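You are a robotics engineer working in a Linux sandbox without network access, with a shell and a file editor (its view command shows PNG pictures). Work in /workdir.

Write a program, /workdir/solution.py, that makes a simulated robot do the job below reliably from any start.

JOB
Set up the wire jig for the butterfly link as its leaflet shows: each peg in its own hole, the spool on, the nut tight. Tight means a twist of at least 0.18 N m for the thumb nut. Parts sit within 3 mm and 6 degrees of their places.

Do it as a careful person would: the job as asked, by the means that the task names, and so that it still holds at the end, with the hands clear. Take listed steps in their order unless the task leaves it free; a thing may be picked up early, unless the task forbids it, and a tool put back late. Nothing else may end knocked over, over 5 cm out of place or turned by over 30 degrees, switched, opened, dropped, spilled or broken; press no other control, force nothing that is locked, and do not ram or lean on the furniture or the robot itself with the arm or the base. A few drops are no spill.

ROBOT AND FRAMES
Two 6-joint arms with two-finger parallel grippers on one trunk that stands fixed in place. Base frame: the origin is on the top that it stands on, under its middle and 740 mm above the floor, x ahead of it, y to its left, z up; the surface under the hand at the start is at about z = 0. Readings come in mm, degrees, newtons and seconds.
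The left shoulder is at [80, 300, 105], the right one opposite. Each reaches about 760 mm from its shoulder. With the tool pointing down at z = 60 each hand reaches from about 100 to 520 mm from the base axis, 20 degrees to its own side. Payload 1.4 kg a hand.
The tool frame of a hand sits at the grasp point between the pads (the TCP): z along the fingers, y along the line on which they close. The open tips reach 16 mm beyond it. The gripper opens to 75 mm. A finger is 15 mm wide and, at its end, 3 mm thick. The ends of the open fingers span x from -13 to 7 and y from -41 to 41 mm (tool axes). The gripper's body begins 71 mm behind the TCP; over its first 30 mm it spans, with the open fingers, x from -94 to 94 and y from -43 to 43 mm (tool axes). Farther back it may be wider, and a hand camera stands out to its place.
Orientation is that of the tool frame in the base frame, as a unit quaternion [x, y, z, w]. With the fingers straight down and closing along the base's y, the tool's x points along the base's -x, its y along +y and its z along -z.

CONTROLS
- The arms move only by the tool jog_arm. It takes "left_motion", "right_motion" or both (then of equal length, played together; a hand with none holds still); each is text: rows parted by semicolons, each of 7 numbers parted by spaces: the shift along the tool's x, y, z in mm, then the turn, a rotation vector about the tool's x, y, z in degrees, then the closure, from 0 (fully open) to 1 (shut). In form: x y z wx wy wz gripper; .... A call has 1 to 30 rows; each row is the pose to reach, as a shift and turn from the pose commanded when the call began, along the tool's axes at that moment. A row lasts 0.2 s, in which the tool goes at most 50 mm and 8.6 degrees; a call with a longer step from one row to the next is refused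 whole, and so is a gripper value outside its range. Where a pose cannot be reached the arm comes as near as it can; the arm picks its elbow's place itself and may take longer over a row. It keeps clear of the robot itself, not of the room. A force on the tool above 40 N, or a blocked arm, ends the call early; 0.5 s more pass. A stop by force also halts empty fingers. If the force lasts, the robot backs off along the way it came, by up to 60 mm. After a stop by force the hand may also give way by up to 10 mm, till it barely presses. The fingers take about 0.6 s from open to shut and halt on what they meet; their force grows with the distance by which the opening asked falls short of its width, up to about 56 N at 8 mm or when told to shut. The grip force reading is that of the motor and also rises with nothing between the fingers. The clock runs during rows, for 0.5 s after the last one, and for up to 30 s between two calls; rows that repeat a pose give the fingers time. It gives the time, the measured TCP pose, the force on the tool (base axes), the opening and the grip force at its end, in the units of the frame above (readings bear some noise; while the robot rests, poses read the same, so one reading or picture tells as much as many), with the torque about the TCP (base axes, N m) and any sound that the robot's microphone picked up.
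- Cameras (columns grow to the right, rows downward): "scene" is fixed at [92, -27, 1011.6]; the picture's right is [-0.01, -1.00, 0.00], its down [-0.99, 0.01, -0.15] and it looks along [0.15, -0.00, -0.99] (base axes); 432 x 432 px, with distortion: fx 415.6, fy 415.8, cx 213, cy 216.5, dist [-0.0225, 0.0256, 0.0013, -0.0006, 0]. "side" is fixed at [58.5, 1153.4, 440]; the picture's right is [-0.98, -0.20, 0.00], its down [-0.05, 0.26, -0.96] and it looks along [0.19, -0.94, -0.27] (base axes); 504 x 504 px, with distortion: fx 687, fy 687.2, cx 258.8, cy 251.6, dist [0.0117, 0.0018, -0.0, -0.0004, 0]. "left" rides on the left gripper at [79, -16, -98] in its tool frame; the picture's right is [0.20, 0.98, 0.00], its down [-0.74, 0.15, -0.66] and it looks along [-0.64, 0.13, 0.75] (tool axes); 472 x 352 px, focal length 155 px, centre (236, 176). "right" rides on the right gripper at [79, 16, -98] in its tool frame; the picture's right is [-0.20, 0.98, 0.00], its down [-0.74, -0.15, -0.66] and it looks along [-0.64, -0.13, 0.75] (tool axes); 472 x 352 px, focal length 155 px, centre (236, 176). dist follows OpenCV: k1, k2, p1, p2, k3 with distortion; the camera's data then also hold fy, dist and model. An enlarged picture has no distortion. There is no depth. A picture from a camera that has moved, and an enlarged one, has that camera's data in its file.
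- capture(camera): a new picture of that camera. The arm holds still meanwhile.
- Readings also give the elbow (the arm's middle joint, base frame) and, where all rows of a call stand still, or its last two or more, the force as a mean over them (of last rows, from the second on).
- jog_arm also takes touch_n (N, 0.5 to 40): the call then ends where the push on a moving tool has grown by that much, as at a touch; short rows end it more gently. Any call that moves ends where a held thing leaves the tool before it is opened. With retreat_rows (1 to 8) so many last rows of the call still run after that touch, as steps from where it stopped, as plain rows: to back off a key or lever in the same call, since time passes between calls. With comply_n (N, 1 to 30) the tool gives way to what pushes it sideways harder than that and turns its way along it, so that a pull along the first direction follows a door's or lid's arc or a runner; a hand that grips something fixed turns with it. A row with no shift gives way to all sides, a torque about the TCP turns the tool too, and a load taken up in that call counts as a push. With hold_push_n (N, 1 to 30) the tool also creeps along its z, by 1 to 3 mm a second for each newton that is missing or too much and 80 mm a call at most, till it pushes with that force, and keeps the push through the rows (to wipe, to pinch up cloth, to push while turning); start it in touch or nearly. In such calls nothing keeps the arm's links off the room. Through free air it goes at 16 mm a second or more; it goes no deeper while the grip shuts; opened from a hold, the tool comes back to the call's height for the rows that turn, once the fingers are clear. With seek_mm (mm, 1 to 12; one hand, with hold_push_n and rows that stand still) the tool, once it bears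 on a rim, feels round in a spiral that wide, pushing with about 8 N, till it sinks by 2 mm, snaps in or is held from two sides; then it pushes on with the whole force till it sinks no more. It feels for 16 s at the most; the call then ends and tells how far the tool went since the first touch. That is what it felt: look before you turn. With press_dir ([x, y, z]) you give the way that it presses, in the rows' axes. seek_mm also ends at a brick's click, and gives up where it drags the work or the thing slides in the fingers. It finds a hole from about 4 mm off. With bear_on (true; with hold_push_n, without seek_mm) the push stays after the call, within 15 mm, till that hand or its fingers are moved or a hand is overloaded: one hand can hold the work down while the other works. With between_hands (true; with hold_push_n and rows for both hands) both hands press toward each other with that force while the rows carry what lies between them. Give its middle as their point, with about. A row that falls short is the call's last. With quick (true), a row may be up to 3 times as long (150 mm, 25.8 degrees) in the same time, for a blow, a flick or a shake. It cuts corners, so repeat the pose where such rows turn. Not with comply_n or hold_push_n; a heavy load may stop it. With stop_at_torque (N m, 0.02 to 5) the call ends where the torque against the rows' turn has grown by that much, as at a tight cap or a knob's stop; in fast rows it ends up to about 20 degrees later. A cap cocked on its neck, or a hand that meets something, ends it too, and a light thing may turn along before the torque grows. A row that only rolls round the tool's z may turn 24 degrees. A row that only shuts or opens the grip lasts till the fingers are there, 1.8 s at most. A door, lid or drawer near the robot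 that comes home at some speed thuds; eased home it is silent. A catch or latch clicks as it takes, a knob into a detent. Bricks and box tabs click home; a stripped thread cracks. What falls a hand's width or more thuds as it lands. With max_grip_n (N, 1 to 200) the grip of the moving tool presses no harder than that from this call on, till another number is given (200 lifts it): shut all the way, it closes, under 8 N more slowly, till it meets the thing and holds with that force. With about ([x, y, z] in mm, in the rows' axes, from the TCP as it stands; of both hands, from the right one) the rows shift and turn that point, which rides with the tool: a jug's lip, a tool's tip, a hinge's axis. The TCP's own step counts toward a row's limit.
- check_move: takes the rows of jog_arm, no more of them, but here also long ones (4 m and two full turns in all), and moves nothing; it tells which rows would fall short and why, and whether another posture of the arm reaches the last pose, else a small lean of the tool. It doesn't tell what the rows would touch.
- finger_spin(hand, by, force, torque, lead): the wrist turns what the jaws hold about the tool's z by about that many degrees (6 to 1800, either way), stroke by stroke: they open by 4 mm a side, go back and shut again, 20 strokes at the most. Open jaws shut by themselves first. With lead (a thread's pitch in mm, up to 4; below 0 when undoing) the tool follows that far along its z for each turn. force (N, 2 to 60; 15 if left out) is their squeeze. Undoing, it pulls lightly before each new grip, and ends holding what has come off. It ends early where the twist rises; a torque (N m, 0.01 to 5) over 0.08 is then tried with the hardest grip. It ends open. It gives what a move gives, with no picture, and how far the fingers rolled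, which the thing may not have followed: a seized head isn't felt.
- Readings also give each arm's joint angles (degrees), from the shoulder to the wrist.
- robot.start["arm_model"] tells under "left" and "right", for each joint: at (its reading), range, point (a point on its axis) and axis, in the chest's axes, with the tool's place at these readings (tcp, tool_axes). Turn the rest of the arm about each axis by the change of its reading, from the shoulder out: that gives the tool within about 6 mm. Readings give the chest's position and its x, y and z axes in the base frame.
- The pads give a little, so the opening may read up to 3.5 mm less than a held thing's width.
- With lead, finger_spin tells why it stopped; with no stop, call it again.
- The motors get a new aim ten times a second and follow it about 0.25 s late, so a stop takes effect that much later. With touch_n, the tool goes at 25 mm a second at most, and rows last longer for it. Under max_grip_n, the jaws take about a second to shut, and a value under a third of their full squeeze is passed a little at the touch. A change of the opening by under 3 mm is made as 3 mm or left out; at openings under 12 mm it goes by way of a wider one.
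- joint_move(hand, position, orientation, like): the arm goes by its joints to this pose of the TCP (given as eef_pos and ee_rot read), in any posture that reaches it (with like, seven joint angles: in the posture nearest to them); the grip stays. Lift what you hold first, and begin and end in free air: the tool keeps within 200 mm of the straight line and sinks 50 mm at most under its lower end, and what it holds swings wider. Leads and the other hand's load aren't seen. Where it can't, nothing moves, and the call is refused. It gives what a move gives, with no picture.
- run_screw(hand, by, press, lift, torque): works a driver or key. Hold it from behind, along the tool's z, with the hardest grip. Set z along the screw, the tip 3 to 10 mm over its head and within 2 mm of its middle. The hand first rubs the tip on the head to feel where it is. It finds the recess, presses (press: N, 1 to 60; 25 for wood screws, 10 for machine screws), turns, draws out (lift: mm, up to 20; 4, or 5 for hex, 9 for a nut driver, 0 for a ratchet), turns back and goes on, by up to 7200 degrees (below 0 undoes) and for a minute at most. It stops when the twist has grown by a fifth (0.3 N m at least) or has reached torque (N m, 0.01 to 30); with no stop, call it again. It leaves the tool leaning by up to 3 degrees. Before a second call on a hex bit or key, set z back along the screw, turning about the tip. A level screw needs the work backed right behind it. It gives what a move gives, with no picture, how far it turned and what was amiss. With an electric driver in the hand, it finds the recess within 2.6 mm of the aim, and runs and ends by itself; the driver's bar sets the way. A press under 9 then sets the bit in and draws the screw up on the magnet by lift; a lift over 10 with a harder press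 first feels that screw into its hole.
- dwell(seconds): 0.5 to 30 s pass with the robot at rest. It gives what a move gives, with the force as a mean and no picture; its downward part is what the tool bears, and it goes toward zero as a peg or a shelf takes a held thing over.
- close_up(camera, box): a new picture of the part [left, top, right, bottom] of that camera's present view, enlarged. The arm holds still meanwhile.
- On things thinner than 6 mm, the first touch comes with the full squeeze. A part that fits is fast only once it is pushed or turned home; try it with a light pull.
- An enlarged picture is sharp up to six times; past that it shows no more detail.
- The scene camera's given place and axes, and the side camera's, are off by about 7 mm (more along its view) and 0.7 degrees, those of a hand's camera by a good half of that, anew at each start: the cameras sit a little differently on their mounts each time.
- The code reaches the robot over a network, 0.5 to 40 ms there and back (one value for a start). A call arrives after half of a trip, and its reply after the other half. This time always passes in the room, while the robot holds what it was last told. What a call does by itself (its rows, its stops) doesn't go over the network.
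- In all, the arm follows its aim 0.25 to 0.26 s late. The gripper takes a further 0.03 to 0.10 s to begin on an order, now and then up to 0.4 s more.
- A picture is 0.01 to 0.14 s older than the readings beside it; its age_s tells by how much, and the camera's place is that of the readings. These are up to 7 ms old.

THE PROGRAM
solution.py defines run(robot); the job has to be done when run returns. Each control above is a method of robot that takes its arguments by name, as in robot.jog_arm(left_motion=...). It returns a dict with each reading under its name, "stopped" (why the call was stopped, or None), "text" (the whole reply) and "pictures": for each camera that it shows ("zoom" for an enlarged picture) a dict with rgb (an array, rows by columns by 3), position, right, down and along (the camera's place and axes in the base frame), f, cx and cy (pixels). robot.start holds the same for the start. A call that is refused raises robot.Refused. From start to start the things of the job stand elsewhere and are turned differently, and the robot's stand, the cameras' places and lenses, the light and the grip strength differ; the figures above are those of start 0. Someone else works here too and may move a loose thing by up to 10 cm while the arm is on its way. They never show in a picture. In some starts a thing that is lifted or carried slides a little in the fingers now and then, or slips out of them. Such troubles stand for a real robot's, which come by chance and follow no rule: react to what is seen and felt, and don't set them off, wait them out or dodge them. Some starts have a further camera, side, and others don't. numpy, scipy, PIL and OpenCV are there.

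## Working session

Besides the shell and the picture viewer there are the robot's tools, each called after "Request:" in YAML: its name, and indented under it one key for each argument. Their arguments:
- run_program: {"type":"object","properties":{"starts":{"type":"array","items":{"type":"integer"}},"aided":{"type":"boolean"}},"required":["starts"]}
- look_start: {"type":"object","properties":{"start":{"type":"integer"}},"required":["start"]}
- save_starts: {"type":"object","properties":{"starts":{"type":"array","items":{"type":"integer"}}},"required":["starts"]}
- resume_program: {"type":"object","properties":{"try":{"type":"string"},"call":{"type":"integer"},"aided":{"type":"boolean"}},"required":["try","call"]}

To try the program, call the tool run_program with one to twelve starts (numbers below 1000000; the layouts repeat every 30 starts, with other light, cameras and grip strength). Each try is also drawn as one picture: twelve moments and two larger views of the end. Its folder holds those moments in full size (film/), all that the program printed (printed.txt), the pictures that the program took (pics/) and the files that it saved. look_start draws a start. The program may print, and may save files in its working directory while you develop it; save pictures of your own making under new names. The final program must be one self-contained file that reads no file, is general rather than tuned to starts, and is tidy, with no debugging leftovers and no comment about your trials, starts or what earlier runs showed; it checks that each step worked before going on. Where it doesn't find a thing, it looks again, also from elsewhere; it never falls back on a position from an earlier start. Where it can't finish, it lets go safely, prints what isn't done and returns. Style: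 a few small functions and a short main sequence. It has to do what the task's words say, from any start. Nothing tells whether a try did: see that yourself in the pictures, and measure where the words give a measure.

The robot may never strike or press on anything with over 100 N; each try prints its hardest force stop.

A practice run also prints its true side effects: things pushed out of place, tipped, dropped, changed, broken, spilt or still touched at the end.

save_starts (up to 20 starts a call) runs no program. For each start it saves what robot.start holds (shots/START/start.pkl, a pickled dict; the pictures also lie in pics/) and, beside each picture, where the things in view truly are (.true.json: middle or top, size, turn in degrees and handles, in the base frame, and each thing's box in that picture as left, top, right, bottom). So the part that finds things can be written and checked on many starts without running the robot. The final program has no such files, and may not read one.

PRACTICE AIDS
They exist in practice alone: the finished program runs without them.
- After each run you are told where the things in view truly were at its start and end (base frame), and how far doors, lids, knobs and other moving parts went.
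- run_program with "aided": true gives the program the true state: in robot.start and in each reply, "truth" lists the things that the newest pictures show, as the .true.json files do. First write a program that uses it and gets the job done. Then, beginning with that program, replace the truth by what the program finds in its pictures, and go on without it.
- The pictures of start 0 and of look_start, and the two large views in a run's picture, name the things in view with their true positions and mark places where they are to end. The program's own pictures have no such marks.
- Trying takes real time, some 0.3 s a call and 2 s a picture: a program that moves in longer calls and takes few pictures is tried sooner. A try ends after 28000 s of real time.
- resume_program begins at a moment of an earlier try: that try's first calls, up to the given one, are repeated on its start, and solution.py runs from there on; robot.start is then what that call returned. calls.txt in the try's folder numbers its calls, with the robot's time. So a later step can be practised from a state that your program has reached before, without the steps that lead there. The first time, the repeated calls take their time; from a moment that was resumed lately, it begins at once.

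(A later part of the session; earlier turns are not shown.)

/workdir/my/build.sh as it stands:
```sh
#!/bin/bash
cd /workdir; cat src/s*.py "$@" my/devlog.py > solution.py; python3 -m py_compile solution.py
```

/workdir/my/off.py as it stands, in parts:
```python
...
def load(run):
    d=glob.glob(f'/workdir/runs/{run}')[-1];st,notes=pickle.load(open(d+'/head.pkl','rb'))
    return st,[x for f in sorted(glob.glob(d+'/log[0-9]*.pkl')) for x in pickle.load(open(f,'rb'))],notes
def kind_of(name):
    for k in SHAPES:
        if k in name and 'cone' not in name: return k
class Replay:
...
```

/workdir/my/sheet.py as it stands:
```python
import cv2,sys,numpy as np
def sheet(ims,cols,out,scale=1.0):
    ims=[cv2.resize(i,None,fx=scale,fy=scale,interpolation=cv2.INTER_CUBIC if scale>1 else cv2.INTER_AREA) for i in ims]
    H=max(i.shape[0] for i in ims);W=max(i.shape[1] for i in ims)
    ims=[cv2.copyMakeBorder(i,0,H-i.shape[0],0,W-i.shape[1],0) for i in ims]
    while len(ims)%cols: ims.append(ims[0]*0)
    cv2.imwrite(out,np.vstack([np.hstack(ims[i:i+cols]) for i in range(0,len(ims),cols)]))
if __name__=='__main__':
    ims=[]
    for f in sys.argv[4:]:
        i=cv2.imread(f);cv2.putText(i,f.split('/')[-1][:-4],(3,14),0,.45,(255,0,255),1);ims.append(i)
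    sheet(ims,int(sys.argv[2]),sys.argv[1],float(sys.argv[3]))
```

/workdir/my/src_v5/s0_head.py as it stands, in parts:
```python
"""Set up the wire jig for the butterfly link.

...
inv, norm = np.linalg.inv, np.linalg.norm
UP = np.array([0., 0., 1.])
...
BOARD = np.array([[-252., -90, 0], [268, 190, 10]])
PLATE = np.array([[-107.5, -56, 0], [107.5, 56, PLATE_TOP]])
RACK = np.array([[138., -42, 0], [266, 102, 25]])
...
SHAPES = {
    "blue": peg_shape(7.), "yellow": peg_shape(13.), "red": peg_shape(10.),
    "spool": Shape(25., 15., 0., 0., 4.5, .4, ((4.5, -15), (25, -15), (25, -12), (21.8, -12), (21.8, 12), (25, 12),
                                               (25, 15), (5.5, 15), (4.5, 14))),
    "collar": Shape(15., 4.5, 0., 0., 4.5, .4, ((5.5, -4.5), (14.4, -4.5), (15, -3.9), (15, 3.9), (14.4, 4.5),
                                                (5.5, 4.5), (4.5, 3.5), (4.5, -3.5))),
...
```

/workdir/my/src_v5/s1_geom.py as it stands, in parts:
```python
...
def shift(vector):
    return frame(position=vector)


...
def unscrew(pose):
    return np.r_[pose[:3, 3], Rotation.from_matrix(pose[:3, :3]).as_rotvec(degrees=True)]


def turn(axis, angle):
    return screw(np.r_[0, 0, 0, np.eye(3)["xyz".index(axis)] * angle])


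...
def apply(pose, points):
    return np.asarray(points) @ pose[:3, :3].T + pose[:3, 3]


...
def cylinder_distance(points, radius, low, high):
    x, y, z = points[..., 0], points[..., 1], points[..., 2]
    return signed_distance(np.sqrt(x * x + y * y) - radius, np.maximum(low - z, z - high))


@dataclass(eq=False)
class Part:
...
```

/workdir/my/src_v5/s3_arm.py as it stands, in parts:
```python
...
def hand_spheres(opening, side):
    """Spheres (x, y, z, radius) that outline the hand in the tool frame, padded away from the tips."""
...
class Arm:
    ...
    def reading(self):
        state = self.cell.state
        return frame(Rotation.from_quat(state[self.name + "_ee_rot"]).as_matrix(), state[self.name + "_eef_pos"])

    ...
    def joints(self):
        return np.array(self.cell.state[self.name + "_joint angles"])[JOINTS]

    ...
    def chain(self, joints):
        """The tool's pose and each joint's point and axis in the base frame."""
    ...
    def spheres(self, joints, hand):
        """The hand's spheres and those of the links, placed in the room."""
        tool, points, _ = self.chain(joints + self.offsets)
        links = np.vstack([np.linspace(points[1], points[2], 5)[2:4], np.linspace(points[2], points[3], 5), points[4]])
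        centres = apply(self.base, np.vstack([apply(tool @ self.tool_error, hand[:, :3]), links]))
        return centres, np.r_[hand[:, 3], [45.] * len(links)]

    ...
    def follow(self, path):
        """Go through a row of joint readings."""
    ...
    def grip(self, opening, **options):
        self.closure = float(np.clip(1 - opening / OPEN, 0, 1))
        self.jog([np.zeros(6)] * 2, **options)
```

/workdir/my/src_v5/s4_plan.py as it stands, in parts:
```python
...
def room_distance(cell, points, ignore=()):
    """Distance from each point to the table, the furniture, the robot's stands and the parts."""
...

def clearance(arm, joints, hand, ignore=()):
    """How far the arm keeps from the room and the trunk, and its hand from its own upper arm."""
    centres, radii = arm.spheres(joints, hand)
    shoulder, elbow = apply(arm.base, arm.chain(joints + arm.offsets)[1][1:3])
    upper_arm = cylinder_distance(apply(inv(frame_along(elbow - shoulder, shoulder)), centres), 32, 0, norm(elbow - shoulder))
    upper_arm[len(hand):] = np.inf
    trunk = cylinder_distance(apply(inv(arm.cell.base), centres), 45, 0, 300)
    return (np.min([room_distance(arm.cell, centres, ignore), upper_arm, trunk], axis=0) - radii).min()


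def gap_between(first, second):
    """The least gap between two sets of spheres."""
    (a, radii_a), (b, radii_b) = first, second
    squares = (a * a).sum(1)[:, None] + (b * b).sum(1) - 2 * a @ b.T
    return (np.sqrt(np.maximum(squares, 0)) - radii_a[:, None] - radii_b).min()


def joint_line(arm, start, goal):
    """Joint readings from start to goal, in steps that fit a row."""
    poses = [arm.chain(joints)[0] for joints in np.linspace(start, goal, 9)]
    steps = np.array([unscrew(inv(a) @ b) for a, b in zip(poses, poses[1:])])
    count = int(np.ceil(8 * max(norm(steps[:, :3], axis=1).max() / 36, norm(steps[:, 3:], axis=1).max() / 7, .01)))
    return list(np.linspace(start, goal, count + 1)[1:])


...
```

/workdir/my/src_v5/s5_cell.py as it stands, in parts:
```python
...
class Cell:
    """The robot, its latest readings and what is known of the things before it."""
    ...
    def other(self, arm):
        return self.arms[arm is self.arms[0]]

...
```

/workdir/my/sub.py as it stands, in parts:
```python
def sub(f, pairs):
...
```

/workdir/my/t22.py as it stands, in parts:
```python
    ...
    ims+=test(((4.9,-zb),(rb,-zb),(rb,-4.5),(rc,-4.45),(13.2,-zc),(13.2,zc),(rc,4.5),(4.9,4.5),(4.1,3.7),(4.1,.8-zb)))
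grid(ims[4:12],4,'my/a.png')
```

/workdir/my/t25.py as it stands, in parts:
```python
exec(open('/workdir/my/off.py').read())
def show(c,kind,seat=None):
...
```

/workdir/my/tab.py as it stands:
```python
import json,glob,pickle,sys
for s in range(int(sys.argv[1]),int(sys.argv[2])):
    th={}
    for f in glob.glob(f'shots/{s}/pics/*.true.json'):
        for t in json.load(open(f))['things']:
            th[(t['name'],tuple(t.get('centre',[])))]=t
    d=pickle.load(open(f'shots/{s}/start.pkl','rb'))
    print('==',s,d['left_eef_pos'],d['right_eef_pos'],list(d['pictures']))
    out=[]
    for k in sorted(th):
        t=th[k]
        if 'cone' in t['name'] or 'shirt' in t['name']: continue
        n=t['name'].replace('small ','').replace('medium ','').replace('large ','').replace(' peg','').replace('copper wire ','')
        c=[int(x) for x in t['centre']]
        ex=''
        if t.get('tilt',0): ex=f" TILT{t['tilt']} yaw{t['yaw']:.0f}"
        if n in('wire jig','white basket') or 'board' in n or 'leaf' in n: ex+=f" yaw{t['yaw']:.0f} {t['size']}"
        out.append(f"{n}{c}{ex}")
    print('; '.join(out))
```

```bash
cd /workdir && cat my/t25.py; cat > my/t35.py <<'E'
exec(open('/workdir/my/off.py').read())
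rows=[];im=np.full((760,1000,3),255,np.uint8)
P=lambda p:(int(500+p[0]*1.2),int(420-p[1]*1.2))
for b in (BOARD,PLATE,RACK): cv2.rectangle(im,P(b[0]),P(b[1]),(0,0,0))
col=dict(blue=(255,0,0),red=(0,0,255),yellow=(0,200,200),spool=(0,80,160),collar=(120,120,120),nut=(0,160,0))
for s in range(20):
    th={}
    for f in glob.glob(f'shots/{s}/pics/*.true.json'):
        for t in json.load(open(f))['things']: th[(t['name'],tuple(t.get('centre',[])))]=t
    jig=[t for t in th.values() if t['name']=='wire jig'][0]
    yaw=jig['yaw']; yaw=(yaw+180)%180-180
    J=inv(shift([*jig['centre'][:2],0])@turn('z',yaw))
    for y in (300,-300): cv2.circle(im,P(apply(J,[80,y,0])),3,(255,0,255),-1);cv2.putText(im,str(s),P(apply(J,[80,y,0])),0,.35,(255,0,255))
    cv2.circle(im,P(apply(J,[0,0,0])),3,(255,0,255),-1)
    for t in th.values():
        k=kind_of(t['name'])
        if k:
            c=np.array(t['centre']);q=apply(J,c)
            cv2.circle(im,P(q),int(SHAPES[k].radius*.6),col[k],-1 if t.get('tilt',0)>10 else 1)
            rows.append((min(norm(c[:2]-[80,300]),norm(c[:2]-[80,-300]),norm(c[:2])),s,k,c.tolist(),q.round().tolist(),t.get('tilt')))
for r in sorted(rows)[:12]: print(round(r[0]),*r[1:])
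cv2.imwrite('my/a.png',im)
E
python3 my/t35.py
```

```text
exec(open('/workdir/my/off.py').read())
def show(c,kind,seat=None):
    t=time.time();seat=seat or [s for s in SEATS if s.kind==kind and all(s.apart(p)>3 or p.kind!=kind for p in c.parts)][0]
    try:
        p,st=plan_grasp(c,c.loose(kind),seat);print('   tool z',st.pose[:3,2],'x',st.pose[:3,0],'blind',round(blindness(st.arm,st.pose,p),1),'t',round(time.time()-t,1))
        st.arm.held=st.hold;c.parts.remove(p);s2=seat_stance(st.arm,seat,st.hold);print('   seat',s2.cost,None if s2.pose is None else s2.pose[:3,0])
        if s2.cost>25 and not by_stem(st.hold): put,rest,s3=plan_rest(st.arm);print('   rest',put.centre,put.axis,s3.cost,round(time.time()-t,1))
    except Trouble as e: print(e,time.time()-t)
if __name__=='__main__':
  for run,i,kind in(('017_start16',285,'blue'),('017_start13',257,'blue'),('017_start13',310,'blue'),('017_start5',593,'red'),('017_start5',956+1,'nut'),('017_start5',635,'spool'),('017_start4',405,'spool')):
    rb,pts=opened(run);c=at(rb,pts,i);c.failures=[]
    for a in c.arms: a.held=None
    show(c,kind)Traceback (most recent call last):
  File "/workdir/my/t35.py", line 10, in <module>
    jig=[t for t in th.values() if t['name']=='wire jig'][0]
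        ~~~~~~~~~~~~~~~~~~~~~~~~~~~~~~~~~~~~~~~~~~~~~~~~~^^^
IndexError: list index out of range
```

View /workdir/my/a.png

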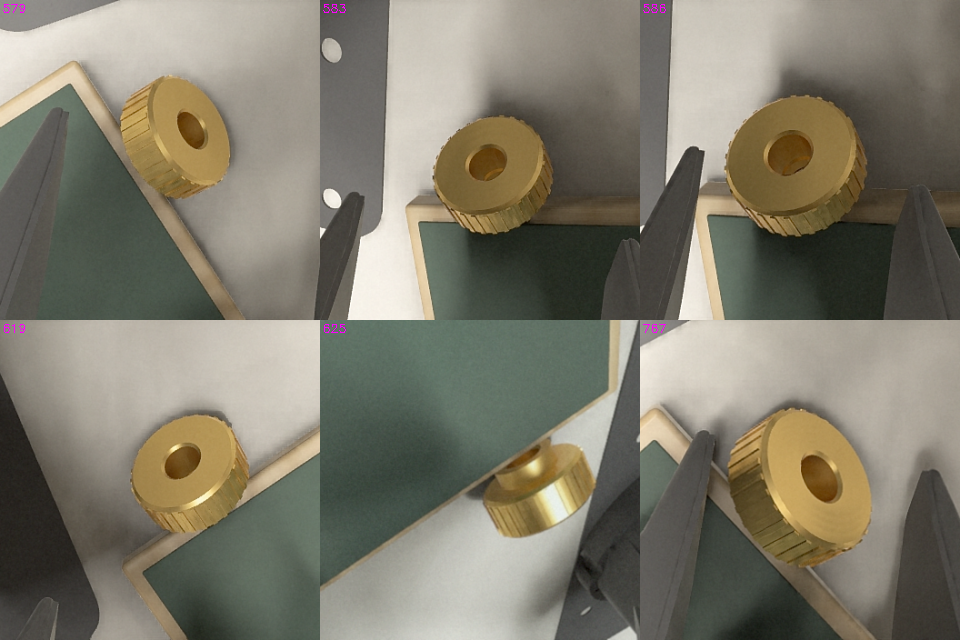

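```bash
cd /workdir && python3 my/tab.py 4 5 | cut -c1-900; sed -i "s/jig=\[t for t in th.values() if t\['name'\]=='wire jig'\]\[0\]/jig=[t for t in th.values() if 'jig' in t['name'] and 'leaf' not in t['name']]\n    if not jig: print('nojig',s);continue\n    jig=jig[0]/" my/t35.py; python3 my/t35.py
```

```text
== 4 [309.2, 296.0, 181.0] [399.7, -296.7, 130.5] ['scene', 'right', 'left', 'side']
brake collar[140, 244, 13] TILT44 yaw153; spool[228, 221, 25]; yellow[260, 148, 25]; yellow[293, -282, 15]; red[404, -44, 25]; red[509, -86, 25]; blue[126, -71, 15]; blue[248, -244, 15]; blue[256, -166, 25]; blue[366, -14, 25]; thumb nut[65, 112, 17]; white basket[621, -408, 43] yaw40 [300.0, 240.0, 85.0]; wire jig leaflet[485, 171, 133] yaw-50 [420.0, 193.0, 265.0]
nojig 1
nojig 2
nojig 4
nojig 5
nojig 8
nojig 11
nojig 12
nojig 16
nojig 17
nojig 18
nojig 19
114 9 collar [190.0, 270.0, 11.0] [-131.0, -96.0, 11.0] 32
127 10 blue [181.0, -223.0, 15.0] [165.0, -96.0, 15.0] 0
128 14 nut [196.0, 354.0, 11.0] [-250.0, -95.0, 11.0] 56
135 6 nut [195.0, 229.0, 17.0] [-152.0, -66.0, 17.0] 0
145 13 nut [195.0, 211.0, 17.0] [-170.0, -88.0, 17.0] 0
149 0 nut [226.0, 271.0, 17.0] [-183.0, -87.0, 17.0] 0
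151 9 blue [151.0, 8.0, 15.0] [131.0, -139.0, 15.0] 0
152 6 collar [230.0, 322.0, 15.0] [-241.0, -22.0, 15.0] 0
152 14 blue [151.0, 15.0, 15.0] [91.0, -122.0, 15.0] 0
153 7 nut [218.0, 235.0, 17.0] [-194.0, -52.0, 17.0] 0
156 10 blue [164.0, -169.0, 15.0] [110.0, -111.0, 15.0] 0
156 6 blue [172.0, -174.0, 7.0] [247.0, -131.0, 7.0] 90
```

```bash
cd /workdir && python3 - <<'E'
s=open('my/t35.py').read()
a=s.index("    jig=[t");b=s.index("    for y in (300")
s=s[:a]+'''    L=[t for t in th.values() if 'leaf' in t['name']][0];LF=shift([*L['centre'][:2],0])@turn('z',L['yaw'])
    if s==0:
        jig=[t for t in th.values() if t['name']=='wire jig'][0];REL=inv(shift([*jig['centre'][:2],0])@turn('z',jig['yaw']))@LF
    J=REL@inv(LF)
'''+s[b:]
open('my/t35.py','w').write(s)
E
python3 my/t35.py
```

```text
Traceback (most recent call last):
  File "/workdir/my/t35.py", line 10, in <module>
    L=[t for t in th.values() if 'leaf' in t['name']][0];LF=shift([*L['centre'][:2],0])@turn('z',L['yaw'])
      ~~~~~~~~~~~~~~~~~~~~~~~~~~~~~~~~~~~~~~~~~~~~~~~^^^
IndexError: list index out of range
```

View /workdir/my/a.png

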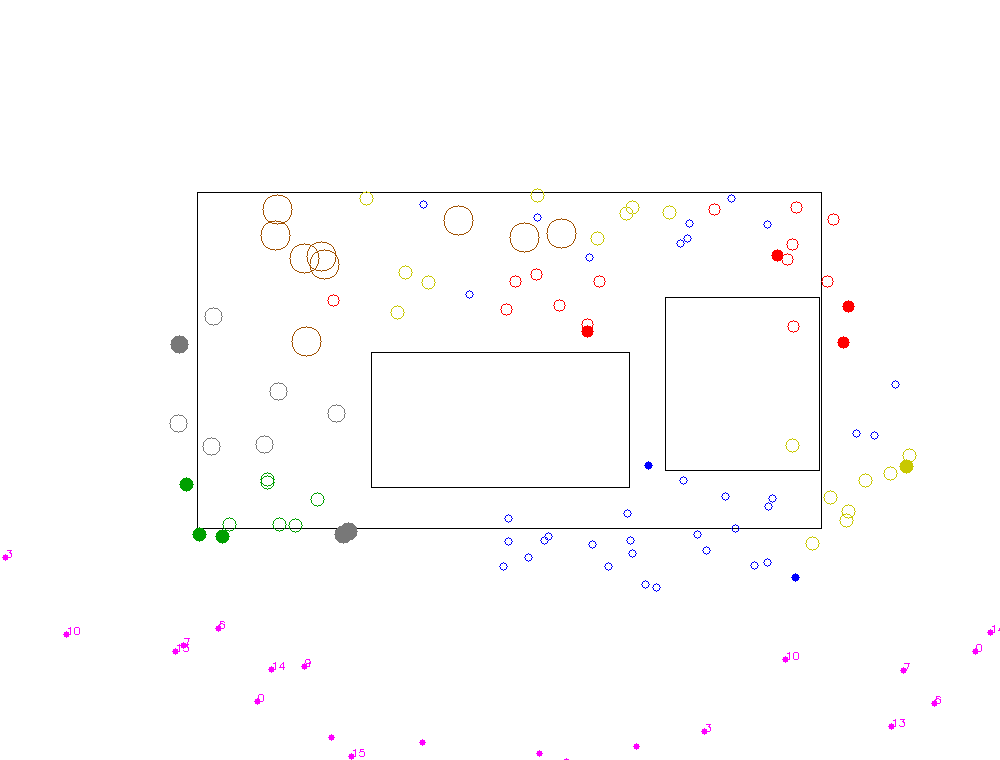

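```bash
cd /workdir && cat > my/t36.py <<'E'
exec(open('/workdir/my/off.py').read())
rows=[]
for d in sorted(glob.glob('/workdir/runs/0[12]*_start*')):
    run=d.split('/')[-1]
    if run[:3]<'017' or int(run.split('start')[1])%30 not in(4,16,9,14): continue
    try: rb=Replay(run);c=Cell(rb)
    except Exception as e: continue
    for i,(nm,k,r) in enumerate(rb.log):
        if nm!='jog_arm' or isinstance(r,str): continue
        a=c.arms['right_motion' in k];c.state=r
        tool,P,_=a.chain(a.joints);h=hand_spheres(a.opening,a.side);ce=apply(tool,h[:,:3])-P[0]*[1,1,0]
        g=np.minimum(cylinder_distance(ce,40,0,60),cylinder_distance(ce,55,60,140))-h[:,3];j=g.argmin()
        loc=apply(turn('z',-a.joints[0]*a.axes[0,2]),ce[j])
        if g.min()<12: rows.append((round(g.min(),1),"MEET" if "meet" in r['text'] else 'ok',run,i+1,a.joints.round().astype(int).tolist(),round(a.opening),h[j].round().astype(int).tolist(),loc.round().astype(int).tolist()))
seen=set()
for r in sorted(rows):
    key=(r[1],r[2],r[4][0]//8,r[4][5]//10)
    if key not in seen: seen.add(key);print(*r)
print(c.arms[0].limits, c.arms[0].points,c.arms[0].axes)
E
python3 my/t36.py
```

```text
-6.9 ok 022_start39 560 [-27, -41, 152, 58, 69, 16] 38 [93, -16, -108, 23] [-7, -71, 142]
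-0.3 ok 022_start39 565 [-25, -40, 156, 52, 69, 20] 38 [93, -16, -108, 23] [-1, -78, 126]
0.4 ok 022_start39 562 [-24, -41, 155, 53, 69, 20] 38 [93, -16, -108, 23] [-2, -78, 127]
1.1 ok 019_start14 626 [-57, -48, 149, 64, 49, -66] 52 [93, -16, -108, 23] [60, 52, 86]
3.2 MEET 019_start14 600 [-51, -47, 154, 55, 56, -60] 40 [93, -16, -108, 23] [56, 59, 68]
3.2 ok 019_start14 599 [-51, -47, 154, 56, 56, -60] 40 [93, -16, -108, 23] [56, 59, 72]
3.2 ok 022_start46 766 [47, 0, 137, 64, 90, 13] 35 [93, -16, -108, 23] [61, -46, 154]
3.5 ok 022_start46 768 [48, 0, 137, 64, 90, 13] 35 [93, -16, -108, 23] [62, -46, 154]
3.6 ok 019_start14 632 [-51, -46, 153, 57, 56, -62] 40 [93, -16, -108, 23] [55, 60, 73]
3.7 ok 019_start4 465 [14, -5, 141, 64, 82, 13] 43 [93, -16, -108, 23] [47, -54, 161]
5.4 ok 018_start16 851 [44, 1, 138, 64, 88, 14] 33 [93, -16, -108, 23] [61, -50, 154]
5.5 MEET 019_start14 637 [-51, -45, 154, 55, 56, -61] 40 [93, -16, -108, 23] [58, 60, 69]
5.9 ok 019_start4 471 [16, -4, 140, 64, 82, 14] 42 [93, -16, -108, 23] [50, -56, 161]
8.0 ok 022_start44 508 [-56, -46, 148, 63, 49, -68] 51 [93, -16, -108, 23] [68, 53, 87]
[[-148.  173.]
 [ -88.  118.]
 [   2.  175.]
 [ -88.   88.]
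 [   2.  178.]
 [-118.  118.]] [[ 60.  300.   64.2]
 [ 80.  299.9 105.1]
 [189.  299.3 345.6]
 [441.1 298.1 351.8]
 [481.4 297.9 278.2]
 [442.2 297.7 242.5]] [[ 0.    0.   -1.  ]
 [ 0.    1.    0.  ]
 [ 0.    1.    0.  ]
 [ 0.    1.    0.  ]
 [ 1.   -0.01  0.01]
 [-0.01  0.01  1.  ]]
```

```bash
cd /workdir && cat > /tmp/x.py <<'E'
def run(robot):
    cell = Cell(robot); rng = np.random.default_rng(0); out = []
    for arm in cell.arms:
        arm.follow(joint_line(arm, arm.joints, arm.parked))
    a = cell.arms[0]; a.grip(38)
    for roll in (-100, -60, -30, 0, 30, 60, 100):
        a.follow(joint_line(a, a.joints, np.array([20, 0, 115, 65, 90, roll * 1.])))
        n = 0
        while n < 130:
            q = np.array([rng.uniform(-30, 70), rng.uniform(-50, 20), rng.uniform(120, 165), rng.uniform(45, 85), rng.uniform(50, 130), roll + rng.uniform(-15, 15)])
            T = a.chain(q)[0]
            if not (0 < T[2, 3] < 80 and norm(T[:2, 3] - [60, 300]) < 150 and T[2, 2] < -.6): continue
            n += 1
            try: r = robot._r.check_move(left_motion=a.rows([unscrew(inv(a.reading) @ T)]))['text']
            except robot.Refused as e: r = 'REF ' + str(e)
            out.append((q, r))
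    pickle.dump(out, open('checks.pkl', 'wb'))
E
my/build.sh /tmp/x.py
```

```text
(no output)
```

Request:
run_program:
  starts: [0]

```text
start 0: the program ran to its end; ended at 37 s after 921 calls; force stops 0; side effects: jig plate is still touched; picture: runs/023_start0/film.png
truly, at the start (base frame, mm): small blue peg middle [166.0, -132.0, 15.0], turned -131.0 degrees; small blue peg middle [197.0, 52.0, 15.0], turned 40.0 degrees; small blue peg middle [436.0, -78.0, 25.0], turned -22.0 degrees; small blue peg middle [178.0, 88.0, 15.0], turned 149.0 degrees; medium red peg middle [392.0, 26.0, 25.0], turned 8.0 degrees; medium red peg middle [429.0, -171.0, 25.0], turned 71.0 degrees; large yellow peg middle [238.0, -253.0, 15.0], turned 32.0 degrees; large yellow peg middle [445.0, -10.0, 25.0], turned 154.0 degrees; copper wire spool middle [446.0, 221.0, 25.0], turned 96.0 degrees; brake collar middle [293.0, 279.0, 15.0], turned -116.0 degrees; thumb nut middle [226.0, 271.0, 17.0], turned -6.0 degrees; teal t-shirt middle [308.0, -470.0, 36.0], its own corners (two of the hem, then the upper outer ends) [[307.0, -549.0, 5.0], [304.0, -476.0, 5.0], [410.0, -427.0, 5.0], [228.0, -519.0, 5.0]], the middle of its top edge [337.0, -387.0, 9.0], 20% lying open; white basket middle [317.0, -473.0, 43.0], turned -4.0 degrees; wire jig middle [300.0, 82.0, 46.0], turned -94.0 degrees; short white ring cone middle [638.0, -325.0, 28.0], turned -94.0 degrees; tall white ring cone middle [671.0, -282.0, 40.0], turned -94.0 degrees
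truly, at the end (base frame, mm): small blue peg middle [166.0, -132.0, 15.0], turned -131.0 degrees; small blue peg middle [197.0, 52.0, 15.0], turned 40.0 degrees; small blue peg middle [437.0, -78.0, 25.0], turned -22.0 degrees; small blue peg middle [178.0, 88.0, 15.0], turned 149.0 degrees; medium red peg middle [392.0, 26.0, 25.0], turned 8.0 degrees; medium red peg middle [429.0, -171.0, 25.0], turned 71.0 degrees; large yellow peg middle [238.0, -253.0, 15.0], turned 32.0 degrees; large yellow peg middle [445.0, -10.0, 25.0], turned 154.0 degrees; copper wire spool middle [446.0, 221.0, 25.0], turned 96.0 degrees; brake collar middle [294.0, 279.0, 15.0], turned -116.0 degrees; thumb nut middle [226.0, 271.0, 17.0], turned -6.0 degrees; wire jig middle [300.0, 82.0, 46.0], turned -94.0 degrees; green project board middle [349.0, 71.0, 13.0], turned -94.0 degrees; teal t-shirt middle [308.0, -470.0, 36.0], its own corners (two of the hem, then the upper outer ends) [[307.0, -549.0, 5.0], [304.0, -476.0, 5.0], [410.0, -427.0, 5.0], [228.0, -519.0, 5.0]], the middle of its top edge [337.0, -387.0, 9.0], 20% lying open; white basket middle [317.0, -473.0, 43.0], turned -4.0 degrees; wire jig leaflet middle [616.0, 45.0, 133.0], turned -93.0 degrees
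```

```bash
cd /workdir && my/build.sh; cat > my/t37.py <<'E'
exec(open('/workdir/my/off.py').read())
import re,collections
D=pickle.load(open('runs/023_start0/checks.pkl','rb'));rb=Replay('023_start0');c=Cell(rb);a=c.arms[0]
print(collections.Counter(re.sub(r'[-\d.]+','#',t)[:260] for q,t in D).most_common(8))
E
python3 my/t37.py
```

```text
[("left hand would fall short: row # (row #: the arm would meet the robot's body; short by # mm and # degrees; no clear posture reaches the last pose from here)", 450), ('every row is in reach', 263), ("left hand would fall short: row # (row #: the arm would meet the robot's body; short by # mm and # degrees; no clear posture reaches the last pose from here; it does with the tool turned by [#, #, #] degrees about the base axes)", 183), ('left hand would fall short: row # (row #: joint # at its end (# is at the shoulder); short by # mm and # degrees; no clear posture reaches the last pose from here; it does with the tool turned by [#, #, #] degrees about the base axes)', 8), ("left hand would fall short: row # (row #: the arm would meet the robot's body; short by # mm and # degrees; another posture of the arm reaches the last pose)", 4), ('left hand would fall short: row # (row #: joint # at its end (# is at the shoulder); short by # mm and # degrees; no clear posture reaches the last pose from here)', 2)]
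```

```bash
cd /workdir && cat > my/t37.py <<'E'
exec(open('/workdir/my/off.py').read())
D=pickle.load(open('runs/023_start0/checks.pkl','rb'));rb=Replay('023_start0');c=Cell(rb);a=c.arms[0]
D=[(q,'meet' in t and 'another posture' not in t) for q,t in D if 'its end' not in t]
y=np.array([d[1] for d in D]);h=hand_spheres(38.,1)
def seg(p,a,b):
    t=np.clip((p-a)@(b-a)/((b-a)@(b-a)),0,1);return norm(p-a-t[:,None]*(b-a),axis=1)
n=len(h);groups=dict(fing=np.arange(n-30),rail=np.arange(n-30,n-10),motor=np.arange(n-10,n-5),brack=np.arange(n-5,n-1),cam=[n-1])
F=[];old=[];CH=[]
for q,_ in D:
    T,P,A=a.chain(q);ce=apply(T,h[:,:3]);CH.append((T,P,A))
    prim=dict(base=seg(ce,P[0]*[1,1,0],P[0]),sh=seg(ce,P[1]-15*A[1],P[1]+15*A[1]),up=seg(ce,P[1],P[2]))
    F.append([(d-h[:,3])[g].min() for d in prim.values() for g in groups.values()])
    s=ce-P[0]*[1,1,0]
    old.append((np.min([cylinder_distance(s,40,0,60),cylinder_distance(s,55,60,140),prim['up']-32],0)-h[:,3]).min())
F=np.array(F);old=np.array(old);names=[p+'-'+g for p in prim for g in groups]
th=F[~y].min(0)
for nm,t,f in zip(names,th,F.T): print(nm,round(t,1),(f[y]<t).sum(),((F[y]<th).sum(1)==1)[f[y]<t].sum())
print('explained',(F[y]<th).any(1).mean())
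for lo in range(-30,30,4): m=(old>=lo)&(old<lo+4);print(lo,m.sum(),y[m].sum(),end=' | ')
pickle.dump((CH,y),open('my/selfcol.pkl','wb'))
E
python3 my/t37.py
```

```text
base-fing 21.0 239 2
base-rail 27.7 200 0
base-motor 56.0 193 0
base-brack 72.1 160 1
base-cam 55.2 72 2
sh-fing 23.9 200 0
sh-rail 23.5 336 4
sh-motor 39.0 268 0
sh-brack 35.5 194 1
sh-cam 19.2 36 1
up-fing 31.4 231 11
up-rail 25.5 309 0
up-motor 41.0 267 0
up-brack 39.7 253 3
up-cam 16.5 95 5
explained 0.8183254344391785
-30 39 39 | -26 46 46 | -22 47 46 | -18 42 39 | -14 45 37 | -10 26 23 | -6 30 19 | -2 44 22 | 2 27 4 | 6 23 4 | 10 31 6 | 14 23 5 | 18 28 2 | 22 13 1 | 26 23 3 | 
```

```bash
cd /workdir && cat > my/t38.py <<'E'
exec(open('/workdir/my/off.py').read())
from scipy.optimize import minimize
CH,y=pickle.load(open('my/selfcol.pkl','rb'))
T=np.array([c[0] for c in CH]);P=np.array([c[1] for c in CH]);A=np.array([c[2] for c in CH])
# occupancy: for OK samples, where (in the tool frame) the upper-arm axis / shoulder / base axis may come
def totool(p): return np.einsum('nji,nkj->nki',T[:,:3,:3],p-T[:,None,:3,3])
up=totool(P[:,1,None]+(P[:,2]-P[:,1])[:,None]*np.linspace(0,1,60)[:,None])
tr=cKDTree(up[~y].reshape(-1,3))
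for z in (-140,-120,-100,-80,-60,-30,0):
    print('z',z)
    for yy in (-60,-40,-20,0,20,40,60): print('%4d'%yy,' '.join('%3d'%tr.query([x,yy,z])[0] for x in range(-140,141,20)))
E
python3 my/t38.py
```

```text
z -140
 -60  81  63  47  34  26  26  29  20  10  10  14  15  11  16   2
 -40  89  74  60  52  43  43  46  34  29  30  29  33  29  24   8
 -20 101  88  77  68  62  61  60  52  49  49  48  50  48  31  13
   0  92  82  76  74  78  76  75  71  69  66  56  44  33  30  15
  20  77  65  57  56  61  57  56  61  67  54  40  31  17  10   6
  40  66  51  40  38  46  38  36  44  50  43  30  15   4   6   7
  60  59  42  28  23  28  21  17  26  34  31  21   9   6   3   3
z -120
 -60  79  61  44  31  22  20  29  18  14  18  21  19  21  12   4
 -40  88  72  58  49  40  39  45  33  31  35  40  37  37  21  13
 -20 100  86  75  66  59  59  60  51  50  54  56  56  43  25   8
   0  89  79  72  71  75  77  76  71  70  58  49  39  31  21  11
  20  74  61  53  51  57  58  57  62  58  45  32  25  12  12   7
  40  62  46  34  31  40  38  38  43  48  33  21   7   4   5   9
  60  55  36  18  12  25  19  21  23  32  24   9   6   8   6   7
z -100
 -60  73  65  50  39  31  30  31  32  30  28  23  27  22   6   5
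 -40  87  76  63  55  46  45  49  42  41  45  43  45  31  16   5
 -20 102  90  79  70  64  63  65  58  57  61  53  46  31  20  11
   0  91  81  74  73  77  79  82  76  63  50  38  31  27   9   8
  20  76  64  56  54  60  59  63  65  51  36  25  15  12  11  12
  40  65  49  38  36  43  40  46  50  41  26  12   7   5   4  12
  60  55  37  23  21  28  22  32  35  30  15   3   5   2   4   3
z -80
 -60  61  54  46  43  35  31  29  34  33  23  24  26  12   3   8
 -40  75  70  63  60  54  50  49  53  49  43  43  37  21   8   7
 -20  90  86  81  79  73  69  68  70  63  50  42  35  19  11   9
   0  90  86  82  81  79  82  85  73  56  40  27  23  19   6  17
  20  76  71  65  63  60  63  68  57  46  33  19   5  14   8  19
  40  62  56  48  46  41  45  48  43  31  18   6   8   4   6   5
  60  48  41  34  31  24  31  28  27  17  15   8   7   3  10   6
z -60
 -60  50  42  39  35  34  33  31  37  24  25  23  14   6   8   6
 -40  64  58  57  53  53  51  50  52  43  40  37  29  13   1  12
 -20  78  74  72  68  70  70  69  69  56  40  28  25   8   5   4
   0  79  74  75  79  78  80  84  69  49  31  16  11  12  16  18
  20  63  58  59  61  58  61  65  56  46  29  11   3  10  10  11
  40  50  43  45  43  38  42  46  41  28  25  18   6   5  11   9
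  60  38  28  31  27  18  26  27  28  15   9   4   3   5   2   5
z -30
 -60  36  25  27  19  24  35  32  34  30  18   7  14   7   7  15
 -40  48  41  42  37  41  51  49  54  44  31  26  11   8   8   7
 -20  65  59  60  57  59  67  67  70  50  31  15  16  11  10   7
   0  69  63  61  65  74  85  84  65  47  30  12  13  12   4  11
  20  52  45  42  48  60  69  67  63  47  28  10   9   6  11  13
  40  36  26  26  34  50  54  48  45  42  27  12   7  11   4  10
  60  27  10  12  26  37  39  31  30  22  19  10  13  12   5   8
z 0
 -60  33  21  24  26  31  29  25  35  42  34  15   6   7  12  24
 -40  46  39  40  42  45  47  44  50  56  41  25  12  14  12  18
 -20  63  58  59  60  62  66  64  67  49  34  25   9  12  15  22
   0  70  62  59  64  73  85  82  62  42  23  10  14  20  11  24
  20  54  43  40  46  58  74  71  63  44  27  16  12  19  22  31
  40  42  27  22  31  48  55  56  45  42  30  22  16   3  21  19
  60  34  20  12  25  32  37  44  30  24  17  18  26  19  14  23
```

```bash
cd /workdir && cat > my/t38.py <<'E'
exec(open('/workdir/my/off.py').read())
from scipy.optimize import minimize
CH,y=pickle.load(open('my/selfcol.pkl','rb'))
T=np.array([c[0] for c in CH]);P=np.array([c[1] for c in CH]);A=np.array([c[2] for c in CH])
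def seg(p,a,b):
    d=(b-a)[:,None];t=np.clip(((p-a[:,None])*d).sum(2)/(d*d).sum(2),0,1);return norm(p-a[:,None]-t[...,None]*d,axis=2)
S0=np.array([[70,-22,-112,22],[-10,0,-110,40],[-43,0,-120,40],[-90,0,-80,45],[-10,0,-70,45],[-20,0,-20,45],[0,0,0,25.]])
def gap(v,full=False):
    S=v[4:].reshape(-1,4);ce=np.einsum('nij,kj->nki',T[:,:3,:3],S[:,:3])+T[:,None,:3,3]
    g=np.stack([seg(ce,P[:,1],P[:,2])-32,seg(ce,P[:,0]*[1,1,0],P[:,0]*[1,1,0]+[0,0,v[0]])-v[1],seg(ce,P[:,1]-v[2]*A[:,1],P[:,1]+v[2]*A[:,1])-v[3]],1)-S[:,3]
    return g if full else g.min((1,2))
v0=np.r_[60,40,10,35,S0.ravel()];best=None;rng=np.random.default_rng(0)
for k in range(6):
    v=v0+rng.normal(size=len(v0))*4*(k>0)
    for s in (4,2,1):
        f=lambda v:np.log(1/(.01+.99/(1+np.exp(np.clip(gap(v)*(2*y-1)/s,-40,40))))).sum()+((v-v0)**2).sum()/600
        v=minimize(f,v,method='L-BFGS-B').x
    if best is None or f(v)<best[0]: best=f(v),v
v=best[1];g=gap(v);print(best[0],v[:4]);print(v[4:].reshape(-1,4))
for lo in range(-12,30,3): m=(g>=lo)&(g<lo+3);print(lo,m.sum(),y[m].sum(),end=' | ')
G=gap(v,True);m=(abs(g)<6);print();print(np.bincount(G[m].reshape(m.sum(),-1).argmin(1),minlength=21).reshape(3,-1))
print([(T[i,:3,3].round().tolist(),round(g[i])) for i in np.flatnonzero(y&(g>4))])
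E
python3 my/t38.py
```

```text
170.6414702249501 [59.83 37.83 11.77 35.48]
[[  87.59  -21.37 -113.93   22.57]
 [  -7.83   30.11  -93.57   23.23]
 [ -43.43   -2.19 -118.99   37.16]
 [-109.24  -18.99  -85.14   46.08]
 [ -14.74   -8.94  -64.09   48.2 ]
 [ -30.26   19.33  -14.37   39.82]
 [  -0.9    -2.14    7.32   36.  ]]
-12 23 23 | -9 29 27 | -6 20 17 | -3 31 26 | 0 28 4 | 3 29 1 | 6 18 2 | 9 27 8 | 12 14 1 | 15 23 5 | 18 19 1 | 21 22 2 | 24 16 2 | 27 8 0 | 
[[21  0  0  0  0  0  0]
 [ 0  0  0  4  1  5  7]
 [ 9 16  0  8 25 10  2]]
[([112.0, 213.0, 58.0], 15), ([122.0, 204.0, 55.0], 33), ([43.0, 173.0, 9.0], 11), ([136.0, 192.0, 19.0], 24), ([70.0, 205.0, 51.0], 19), ([188.0, 295.0, 47.0], 11), ([107.0, 208.0, 26.0], 11), ([112.0, 404.0, 21.0], 16), ([127.0, 240.0, 55.0], 10), ([197.0, 333.0, 73.0], 7), ([98.0, 211.0, 29.0], 9), ([70.0, 197.0, 27.0], 16), ([97.0, 198.0, 68.0], 24), ([162.0, 326.0, 20.0], 10), ([16.0, 160.0, 34.0], 25), ([166.0, 269.0, 2.0], 14), ([16.0, 179.0, 28.0], 11), ([169.0, 261.0, 57.0], 9), ([104.0, 200.0, 6.0], 16), ([29.0, 164.0, 23.0], 23), ([85.0, 195.0, 40.0], 16), ([99.0, 162.0, 8.0], 11)]
```

```bash
cd /workdir && python3 - <<'E'
s=open('my/t38.py').read()
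s=s.replace("S=v[4:]","S=v[7:]").replace("-v[3]],1)","-v[3],seg(ce,P[:,0]*[1,1,0]+[0,v[4],v[5]],P[:,0]*[1,1,0]+[0,-v[4],v[5]])-v[6]],1)").replace("np.r_[60,40,10,35,","np.r_[60,40,10,35,80,15,40,").replace("v[:4]);print(v[4:]","v[:7]);print(v[7:]").replace("minlength=21).reshape(3,-1)","minlength=4*len(S0)).reshape(4,-1)")
open('my/t38.py','w').write(s)
E
python3 my/t38.py
```

```text
89.10398978732998 [60.13 33.84  4.69 40.1  75.17 34.52 27.49]
[[  87.87  -22.87 -114.76   21.87]
 [ -10.74    0.5  -109.89   35.3 ]
 [ -42.35   -0.86 -118.27   33.28]
 [ -82.61   -8.52  -76.84   44.66]
 [  -9.25    0.08  -76.8    47.86]
 [ -32.1   -12.21  -23.29   32.24]
 [  -7.88   -4.8    -0.36   38.3 ]]
-12 20 18 | -9 23 21 | -6 14 11 | -3 34 29 | 0 35 6 | 3 24 1 | 6 15 1 | 9 19 0 | 12 24 1 | 15 18 0 | 18 23 0 | 21 14 0 | 24 20 0 | 27 6 0 | 
[[19  0  0  0  0  0  0]
 [ 0  0  0  3  0  0  3]
 [ 8  1  1  7 30  1  3]
 [ 2  0  0  2  4  2 21]]
[([197.0, 333.0, 73.0], 7), ([153.0, 361.0, 32.0], 5), ([16.0, 160.0, 34.0], 14)]
```

```bash
cd /workdir && cat my/sub.py; cat > /tmp/e.py <<'E'
exec(open('/workdir/my/sub.py').read())
sub('s4_plan.py',[(('def clearance(','def gap_between('),'''def self_gap(arm, joints):
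    """How far the hand keeps from where the robot, wary of its own upper arm and feet, would stop it."""
    tool, points, _ = arm.chain(joints)
    centres = apply(tool, HAND_ENVELOPE[:, :3] * [1, arm.side, 1])
    limbs = [(points[1], points[2], 32), (points[1], points[1] + UP, 42)]
    limbs += [(*(other.points[0] + [[0, -75, -30], [0, 75, -30]]), 28) for other in arm.cell.arms]
    return min((segment_distance(centres, a, b) - radius - HAND_ENVELOPE[:, 3]).min() for a, b, radius in limbs)


def clearance(arm, joints, hand, ignore=()):
    """How far the arm keeps from the room, the trunk and itself."""
    centres, radii = arm.spheres(joints, hand)
    trunk = cylinder_distance(apply(inv(arm.cell.base), centres), 45, 0, 300)
    return min((np.minimum(room_distance(arm.cell, centres, ignore), trunk) - radii).min(), 2 * self_gap(arm, joints) - 7)


''')])
sub('s1_geom.py',[('@dataclass(eq=False)','''def segment_distance(points, a, b):
    along = np.clip((points - a) @ (b - a) / ((b - a) @ (b - a)), 0, 1)
    return norm(points - a - np.outer(along, b - a), axis=1)


@dataclass(eq=False)''')])
sub('s3_arm.py',[('PADS = ','HAND_ENVELOPE = np.array([[88., -22, -115, 23], [-9, 0, -77, 48], [-83, 0, -77, 47], [-32, 0, -23, 35], [-8, 0, 0, 38]])\nPADS = ')])
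E
python3 /tmp/e.py; grep -n "def gap_between" -B3 -A2 src/s4_plan.py
cat > my/t39.py <<'E'
exec(open('/workdir/my/off.py').read())
D=pickle.load(open('runs/023_start0/checks.pkl','rb'));rb=Replay('023_start0');c=Cell(rb);a=c.arms[0]
D=[(self_gap(a,q),'meet' in t and 'another posture' not in t) for q,t in D if 'its end' not in t];g,y=np.array(D).T
for lo in range(-12,21,3): m=(g>=lo)&(g<lo+3);print(lo,m.sum(),y[m].sum(),end=' | ')
print();rows=[]
for d in sorted(glob.glob('/workdir/runs/0[12]*_start*')):
    run=d.split('/')[-1]
    if run[:3]<'017' or int(run.split('start')[1])%30 not in(4,16,9,14): continue
    rb=Replay(run)
    if 'arm_model' not in rb.start: continue
    c=Cell(rb)
    for i,(nm,k,r) in enumerate(rb.log):
        if nm!='jog_arm' or isinstance(r,str): continue
        a=c.arms['right_motion' in k];c.state=r;g=self_gap(a,a.joints)
        if g<5 or 'meet' in r['text']: rows.append((round(g,1),"MEET" if "meet" in r['text'] else 'ok',run,i+1,a.name[0],a.joints.round().astype(int).tolist(),round(a.opening),a.reading[:3,3].round().tolist()))
seen=set()
for r in sorted(rows):
    key=(r[1],r[2],r[5][0]//8,r[5][5]//10)
    if key not in seen: seen.add(key);print(*r)
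E
python3 my/t39.py
```

```text
def sub(f, pairs):
    s=open('/workdir/src/'+f).read()
    for a,b in pairs:
        if isinstance(a,tuple):
            assert a[0] in s and (not a[1] or a[1] in s),(f,a)
            a=s[s.index(a[0]):s.index(a[1]) if a[1] else None]
        assert s.count(a)==1,(f,a)
        s=s.replace(a,b)
    open('/workdir/src/'+f,'w').write(s)
44-    return min((np.minimum(room_distance(arm.cell, centres, ignore), trunk) - radii).min(), 2 * self_gap(arm, joints) - 7)
45-
46-
47:def gap_between(first, second):
48-    """The least gap between two sets of spheres."""
49-    (a, radii_a), (b, radii_b) = first, second
-12 37 33.0 | -9 12 9.0 | -6 23 16.0 | -3 34 20.0 | 0 26 9.0 | 3 19 3.0 | 6 19 2.0 | 9 21 0.0 | 12 24 1.0 | 15 23 0.0 | 18 18 0.0 | 
-6.8 ok 019_start14 605 l [-50, -47, 154, 55, 56, -60] 46 [189.0, 360.0, 40.0]
-6.7 MEET 019_start14 601 l [-51, -47, 154, 55, 56, -60] 40 [189.0, 360.0, 40.0]
-6.1 ok 018_start4 652 l [51, -4, 131, 76, 94, -10] 55 [138.0, 233.0, 64.0]
-5.8 MEET 019_start14 638 l [-51, -45, 154, 55, 56, -61] 40 [189.0, 361.0, 39.0]
-5.5 MEET 018_start4 658 l [44, 1, 131, 75, 91, -7] 43 [138.0, 238.0, 58.0]
-5.1 ok 018_start4 617 l [43, 0, 130, 76, 92, -8] 55 [140.0, 240.0, 60.0]
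-4.8 ok 022_start39 560 l [-27, -41, 152, 58, 69, 16] 38 [181.0, 282.0, 44.0]
-4.5 ok 018_start16 742 l [45, -3, 131, 74, 86, -10] 52 [132.0, 220.0, 58.0]
-4.4 ok 018_start16 744 l [45, -3, 131, 73, 86, -11] 52 [132.0, 220.0, 57.0]
-3.9 MEET 018_start16 779 l [51, -2, 131, 73, 86, -10] 39 [125.0, 213.0, 56.0]
-3.7 ok 018_start16 815 l [52, -2, 131, 73, 86, -10] 45 [125.0, 212.0, 55.0]
-3.6 ok 018_start4 576 l [51, -4, 130, 76, 92, -11] 54 [138.0, 227.0, 64.0]
-2.8 ok 019_start14 626 l [-57, -48, 149, 64, 49, -66] 52 [190.0, 356.0, 70.0]
-2.7 ok 019_start14 597 l [-51, -47, 154, 56, 56, -61] 40 [188.0, 361.0, 44.0]
-1.9 ok 022_start39 562 l [-24, -41, 155, 53, 69, 20] 38 [185.0, 275.0, 30.0]
-1.5 ok 022_start39 563 l [-25, -40, 155, 52, 69, 20] 38 [185.0, 276.0, 29.0]
0.9 ok 018_start16 844 l [44, -1, 136, 68, 88, 15] 33 [119.0, 219.0, 36.0]
1.6 MEET 018_start16 748 l [67, -3, 129, 74, 93, -6] 39 [118.0, 197.0, 61.0]
2.5 ok 022_start46 760 l [48, -4, 132, 74, 88, 14] 49 [116.0, 211.0, 60.0]
2.6 ok 022_start44 508 l [-56, -46, 148, 63, 49, -68] 51 [193.0, 360.0, 72.0]
2.8 MEET 022_start46 706 l [94, -16, 132, 74, 98, -22] 35 [92.0, 186.0, 79.0]
2.8 ok 022_start46 705 l [94, -16, 132, 74, 98, -22] 35 [92.0, 186.0, 79.0]
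3.2 MEET 022_start46 674 l [62, -4, 130, 74, 93, 16] 48 [110.0, 197.0, 61.0]
3.3 ok 022_start46 675 l [62, -4, 130, 74, 93, 16] 54 [110.0, 197.0, 61.0]
3.7 MEET 022_start46 587 l [52, -14, 139, 67, 81, -44] 36 [128.0, 218.0, 38.0]
3.8 ok 022_start46 593 l [51, -14, 139, 67, 81, -44] 42 [129.0, 218.0, 38.0]
3.9 ok 022_start46 764 l [47, -3, 135, 68, 89, 14] 35 [122.0, 214.0, 38.0]
5.1 MEET 022_start46 630 l [54, -5, 131, 74, 91, 17] 48 [116.0, 204.0, 60.0]
7.7 MEET 022_start46 638 l [54, -5, 133, 73, 86, -29] 35 [130.0, 221.0, 53.0]
10.7 MEET 022_start34 465 l [70, -10, 133, 76, 98, -26] 51 [132.0, 222.0, 72.0]
```

```bash
cd /workdir && cat > /tmp/x.py <<'E'
def run(robot):
    cell = Cell(robot); rng = np.random.default_rng(1); out = []
    for arm in cell.arms:
        arm.follow(joint_line(arm, arm.joints, arm.parked))
    a = cell.arms[0]
    for roll in (-90, -50, -25, 0, 25, 60):
      a.follow(joint_line(a, a.joints, np.array([10, -22, 108, 75, 90, roll * 1.])))
      for opening, count in ((2, 30), (38, 110), (75, 30)):
        a.grip(opening); n = 0
        while n < count:
            q = np.array([rng.uniform(-50, 90), rng.uniform(-50, 20), rng.uniform(120, 165), rng.uniform(45, 85), rng.uniform(50, 130), roll + rng.uniform(-15, 15)])
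            T = a.chain(q)[0]
            if not (10 < T[2, 3] < 80 and T[0, 3] > 80 and T[2, 2] < -.7 and abs(self_gap(a, q) - 1) < 9): continue
            n += 1
            try: r = robot._r.check_move(left_motion=a.rows([unscrew(inv(a.reading) @ T)]))['text']
            except robot.Refused as e: r = 'REF ' + str(e)
            out.append((q, r, opening))
    pickle.dump(out, open('checks.pkl', 'wb'))
E
my/build.sh /tmp/x.py
```

```text
(no output)
```

Request:
run_program:
  starts: [0]

```text
start 0: the program ran to its end; ended at 59 s after 1047 calls; force stops 0; side effects: none; picture: runs/024_start0/film.png
truly, at the start (base frame, mm): small blue peg middle [166.0, -132.0, 15.0], turned -131.0 degrees; small blue peg middle [197.0, 52.0, 15.0], turned 40.0 degrees; small blue peg middle [436.0, -78.0, 25.0], turned -22.0 degrees; small blue peg middle [178.0, 88.0, 15.0], turned 149.0 degrees; medium red peg middle [392.0, 26.0, 25.0], turned 8.0 degrees; medium red peg middle [429.0, -171.0, 25.0], turned 71.0 degrees; large yellow peg middle [238.0, -253.0, 15.0], turned 32.0 degrees; large yellow peg middle [445.0, -10.0, 25.0], turned 154.0 degrees; copper wire spool middle [446.0, 221.0, 25.0], turned 96.0 degrees; brake collar middle [293.0, 279.0, 15.0], turned -116.0 degrees; thumb nut middle [226.0, 271.0, 17.0], turned -6.0 degrees; teal t-shirt middle [308.0, -470.0, 36.0], its own corners (two of the hem, then the upper outer ends) [[307.0, -549.0, 5.0], [304.0, -476.0, 5.0], [410.0, -427.0, 5.0], [228.0, -519.0, 5.0]], the middle of its top edge [337.0, -387.0, 9.0], 20% lying open; white basket middle [317.0, -473.0, 43.0], turned -4.0 degrees; wire jig middle [300.0, 82.0, 46.0], turned -94.0 degrees; short white ring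 cone middle [638.0, -325.0, 28.0], turned -94.0 degrees; tall white ring cone middle [671.0, -282.0, 40.0], turned -94.0 degrees
truly, at the end (base frame, mm): small blue peg middle [166.0, -132.0, 15.0], turned -131.0 degrees; small blue peg middle [197.0, 52.0, 15.0], turned 40.0 degrees; small blue peg middle [436.0, -78.0, 25.0], turned -22.0 degrees; small blue peg middle [178.0, 88.0, 15.0], turned 149.0 degrees; medium red peg middle [392.0, 26.0, 25.0], turned 8.0 degrees; medium red peg middle [429.0, -171.0, 25.0], turned 71.0 degrees; large yellow peg middle [238.0, -253.0, 15.0], turned 32.0 degrees; large yellow peg middle [445.0, -10.0, 25.0], turned 154.0 degrees; copper wire spool middle [446.0, 221.0, 25.0], turned 96.0 degrees; brake collar middle [293.0, 279.0, 15.0], turned -116.0 degrees; thumb nut middle [226.0, 271.0, 17.0], turned -6.0 degrees; wire jig middle [300.0, 82.0, 46.0], turned -94.0 degrees; teal t-shirt middle [308.0, -470.0, 36.0], its own corners (two of the hem, then the upper outer ends) [[307.0, -549.0, 5.0], [304.0, -476.0, 5.0], [410.0, -427.0, 5.0], [228.0, -519.0, 5.0]], the middle of its top edge [337.0, -387.0, 9.0], 20% lying open; white basket middle [317.0, -473.0, 43.0], turned -4.0 degrees; green project board middle [349.0, 71.0, 13.0], turned -94.0 degrees; wire jig leaflet middle [616.0, 45.0, 133.0], turned -93.0 degrees
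```

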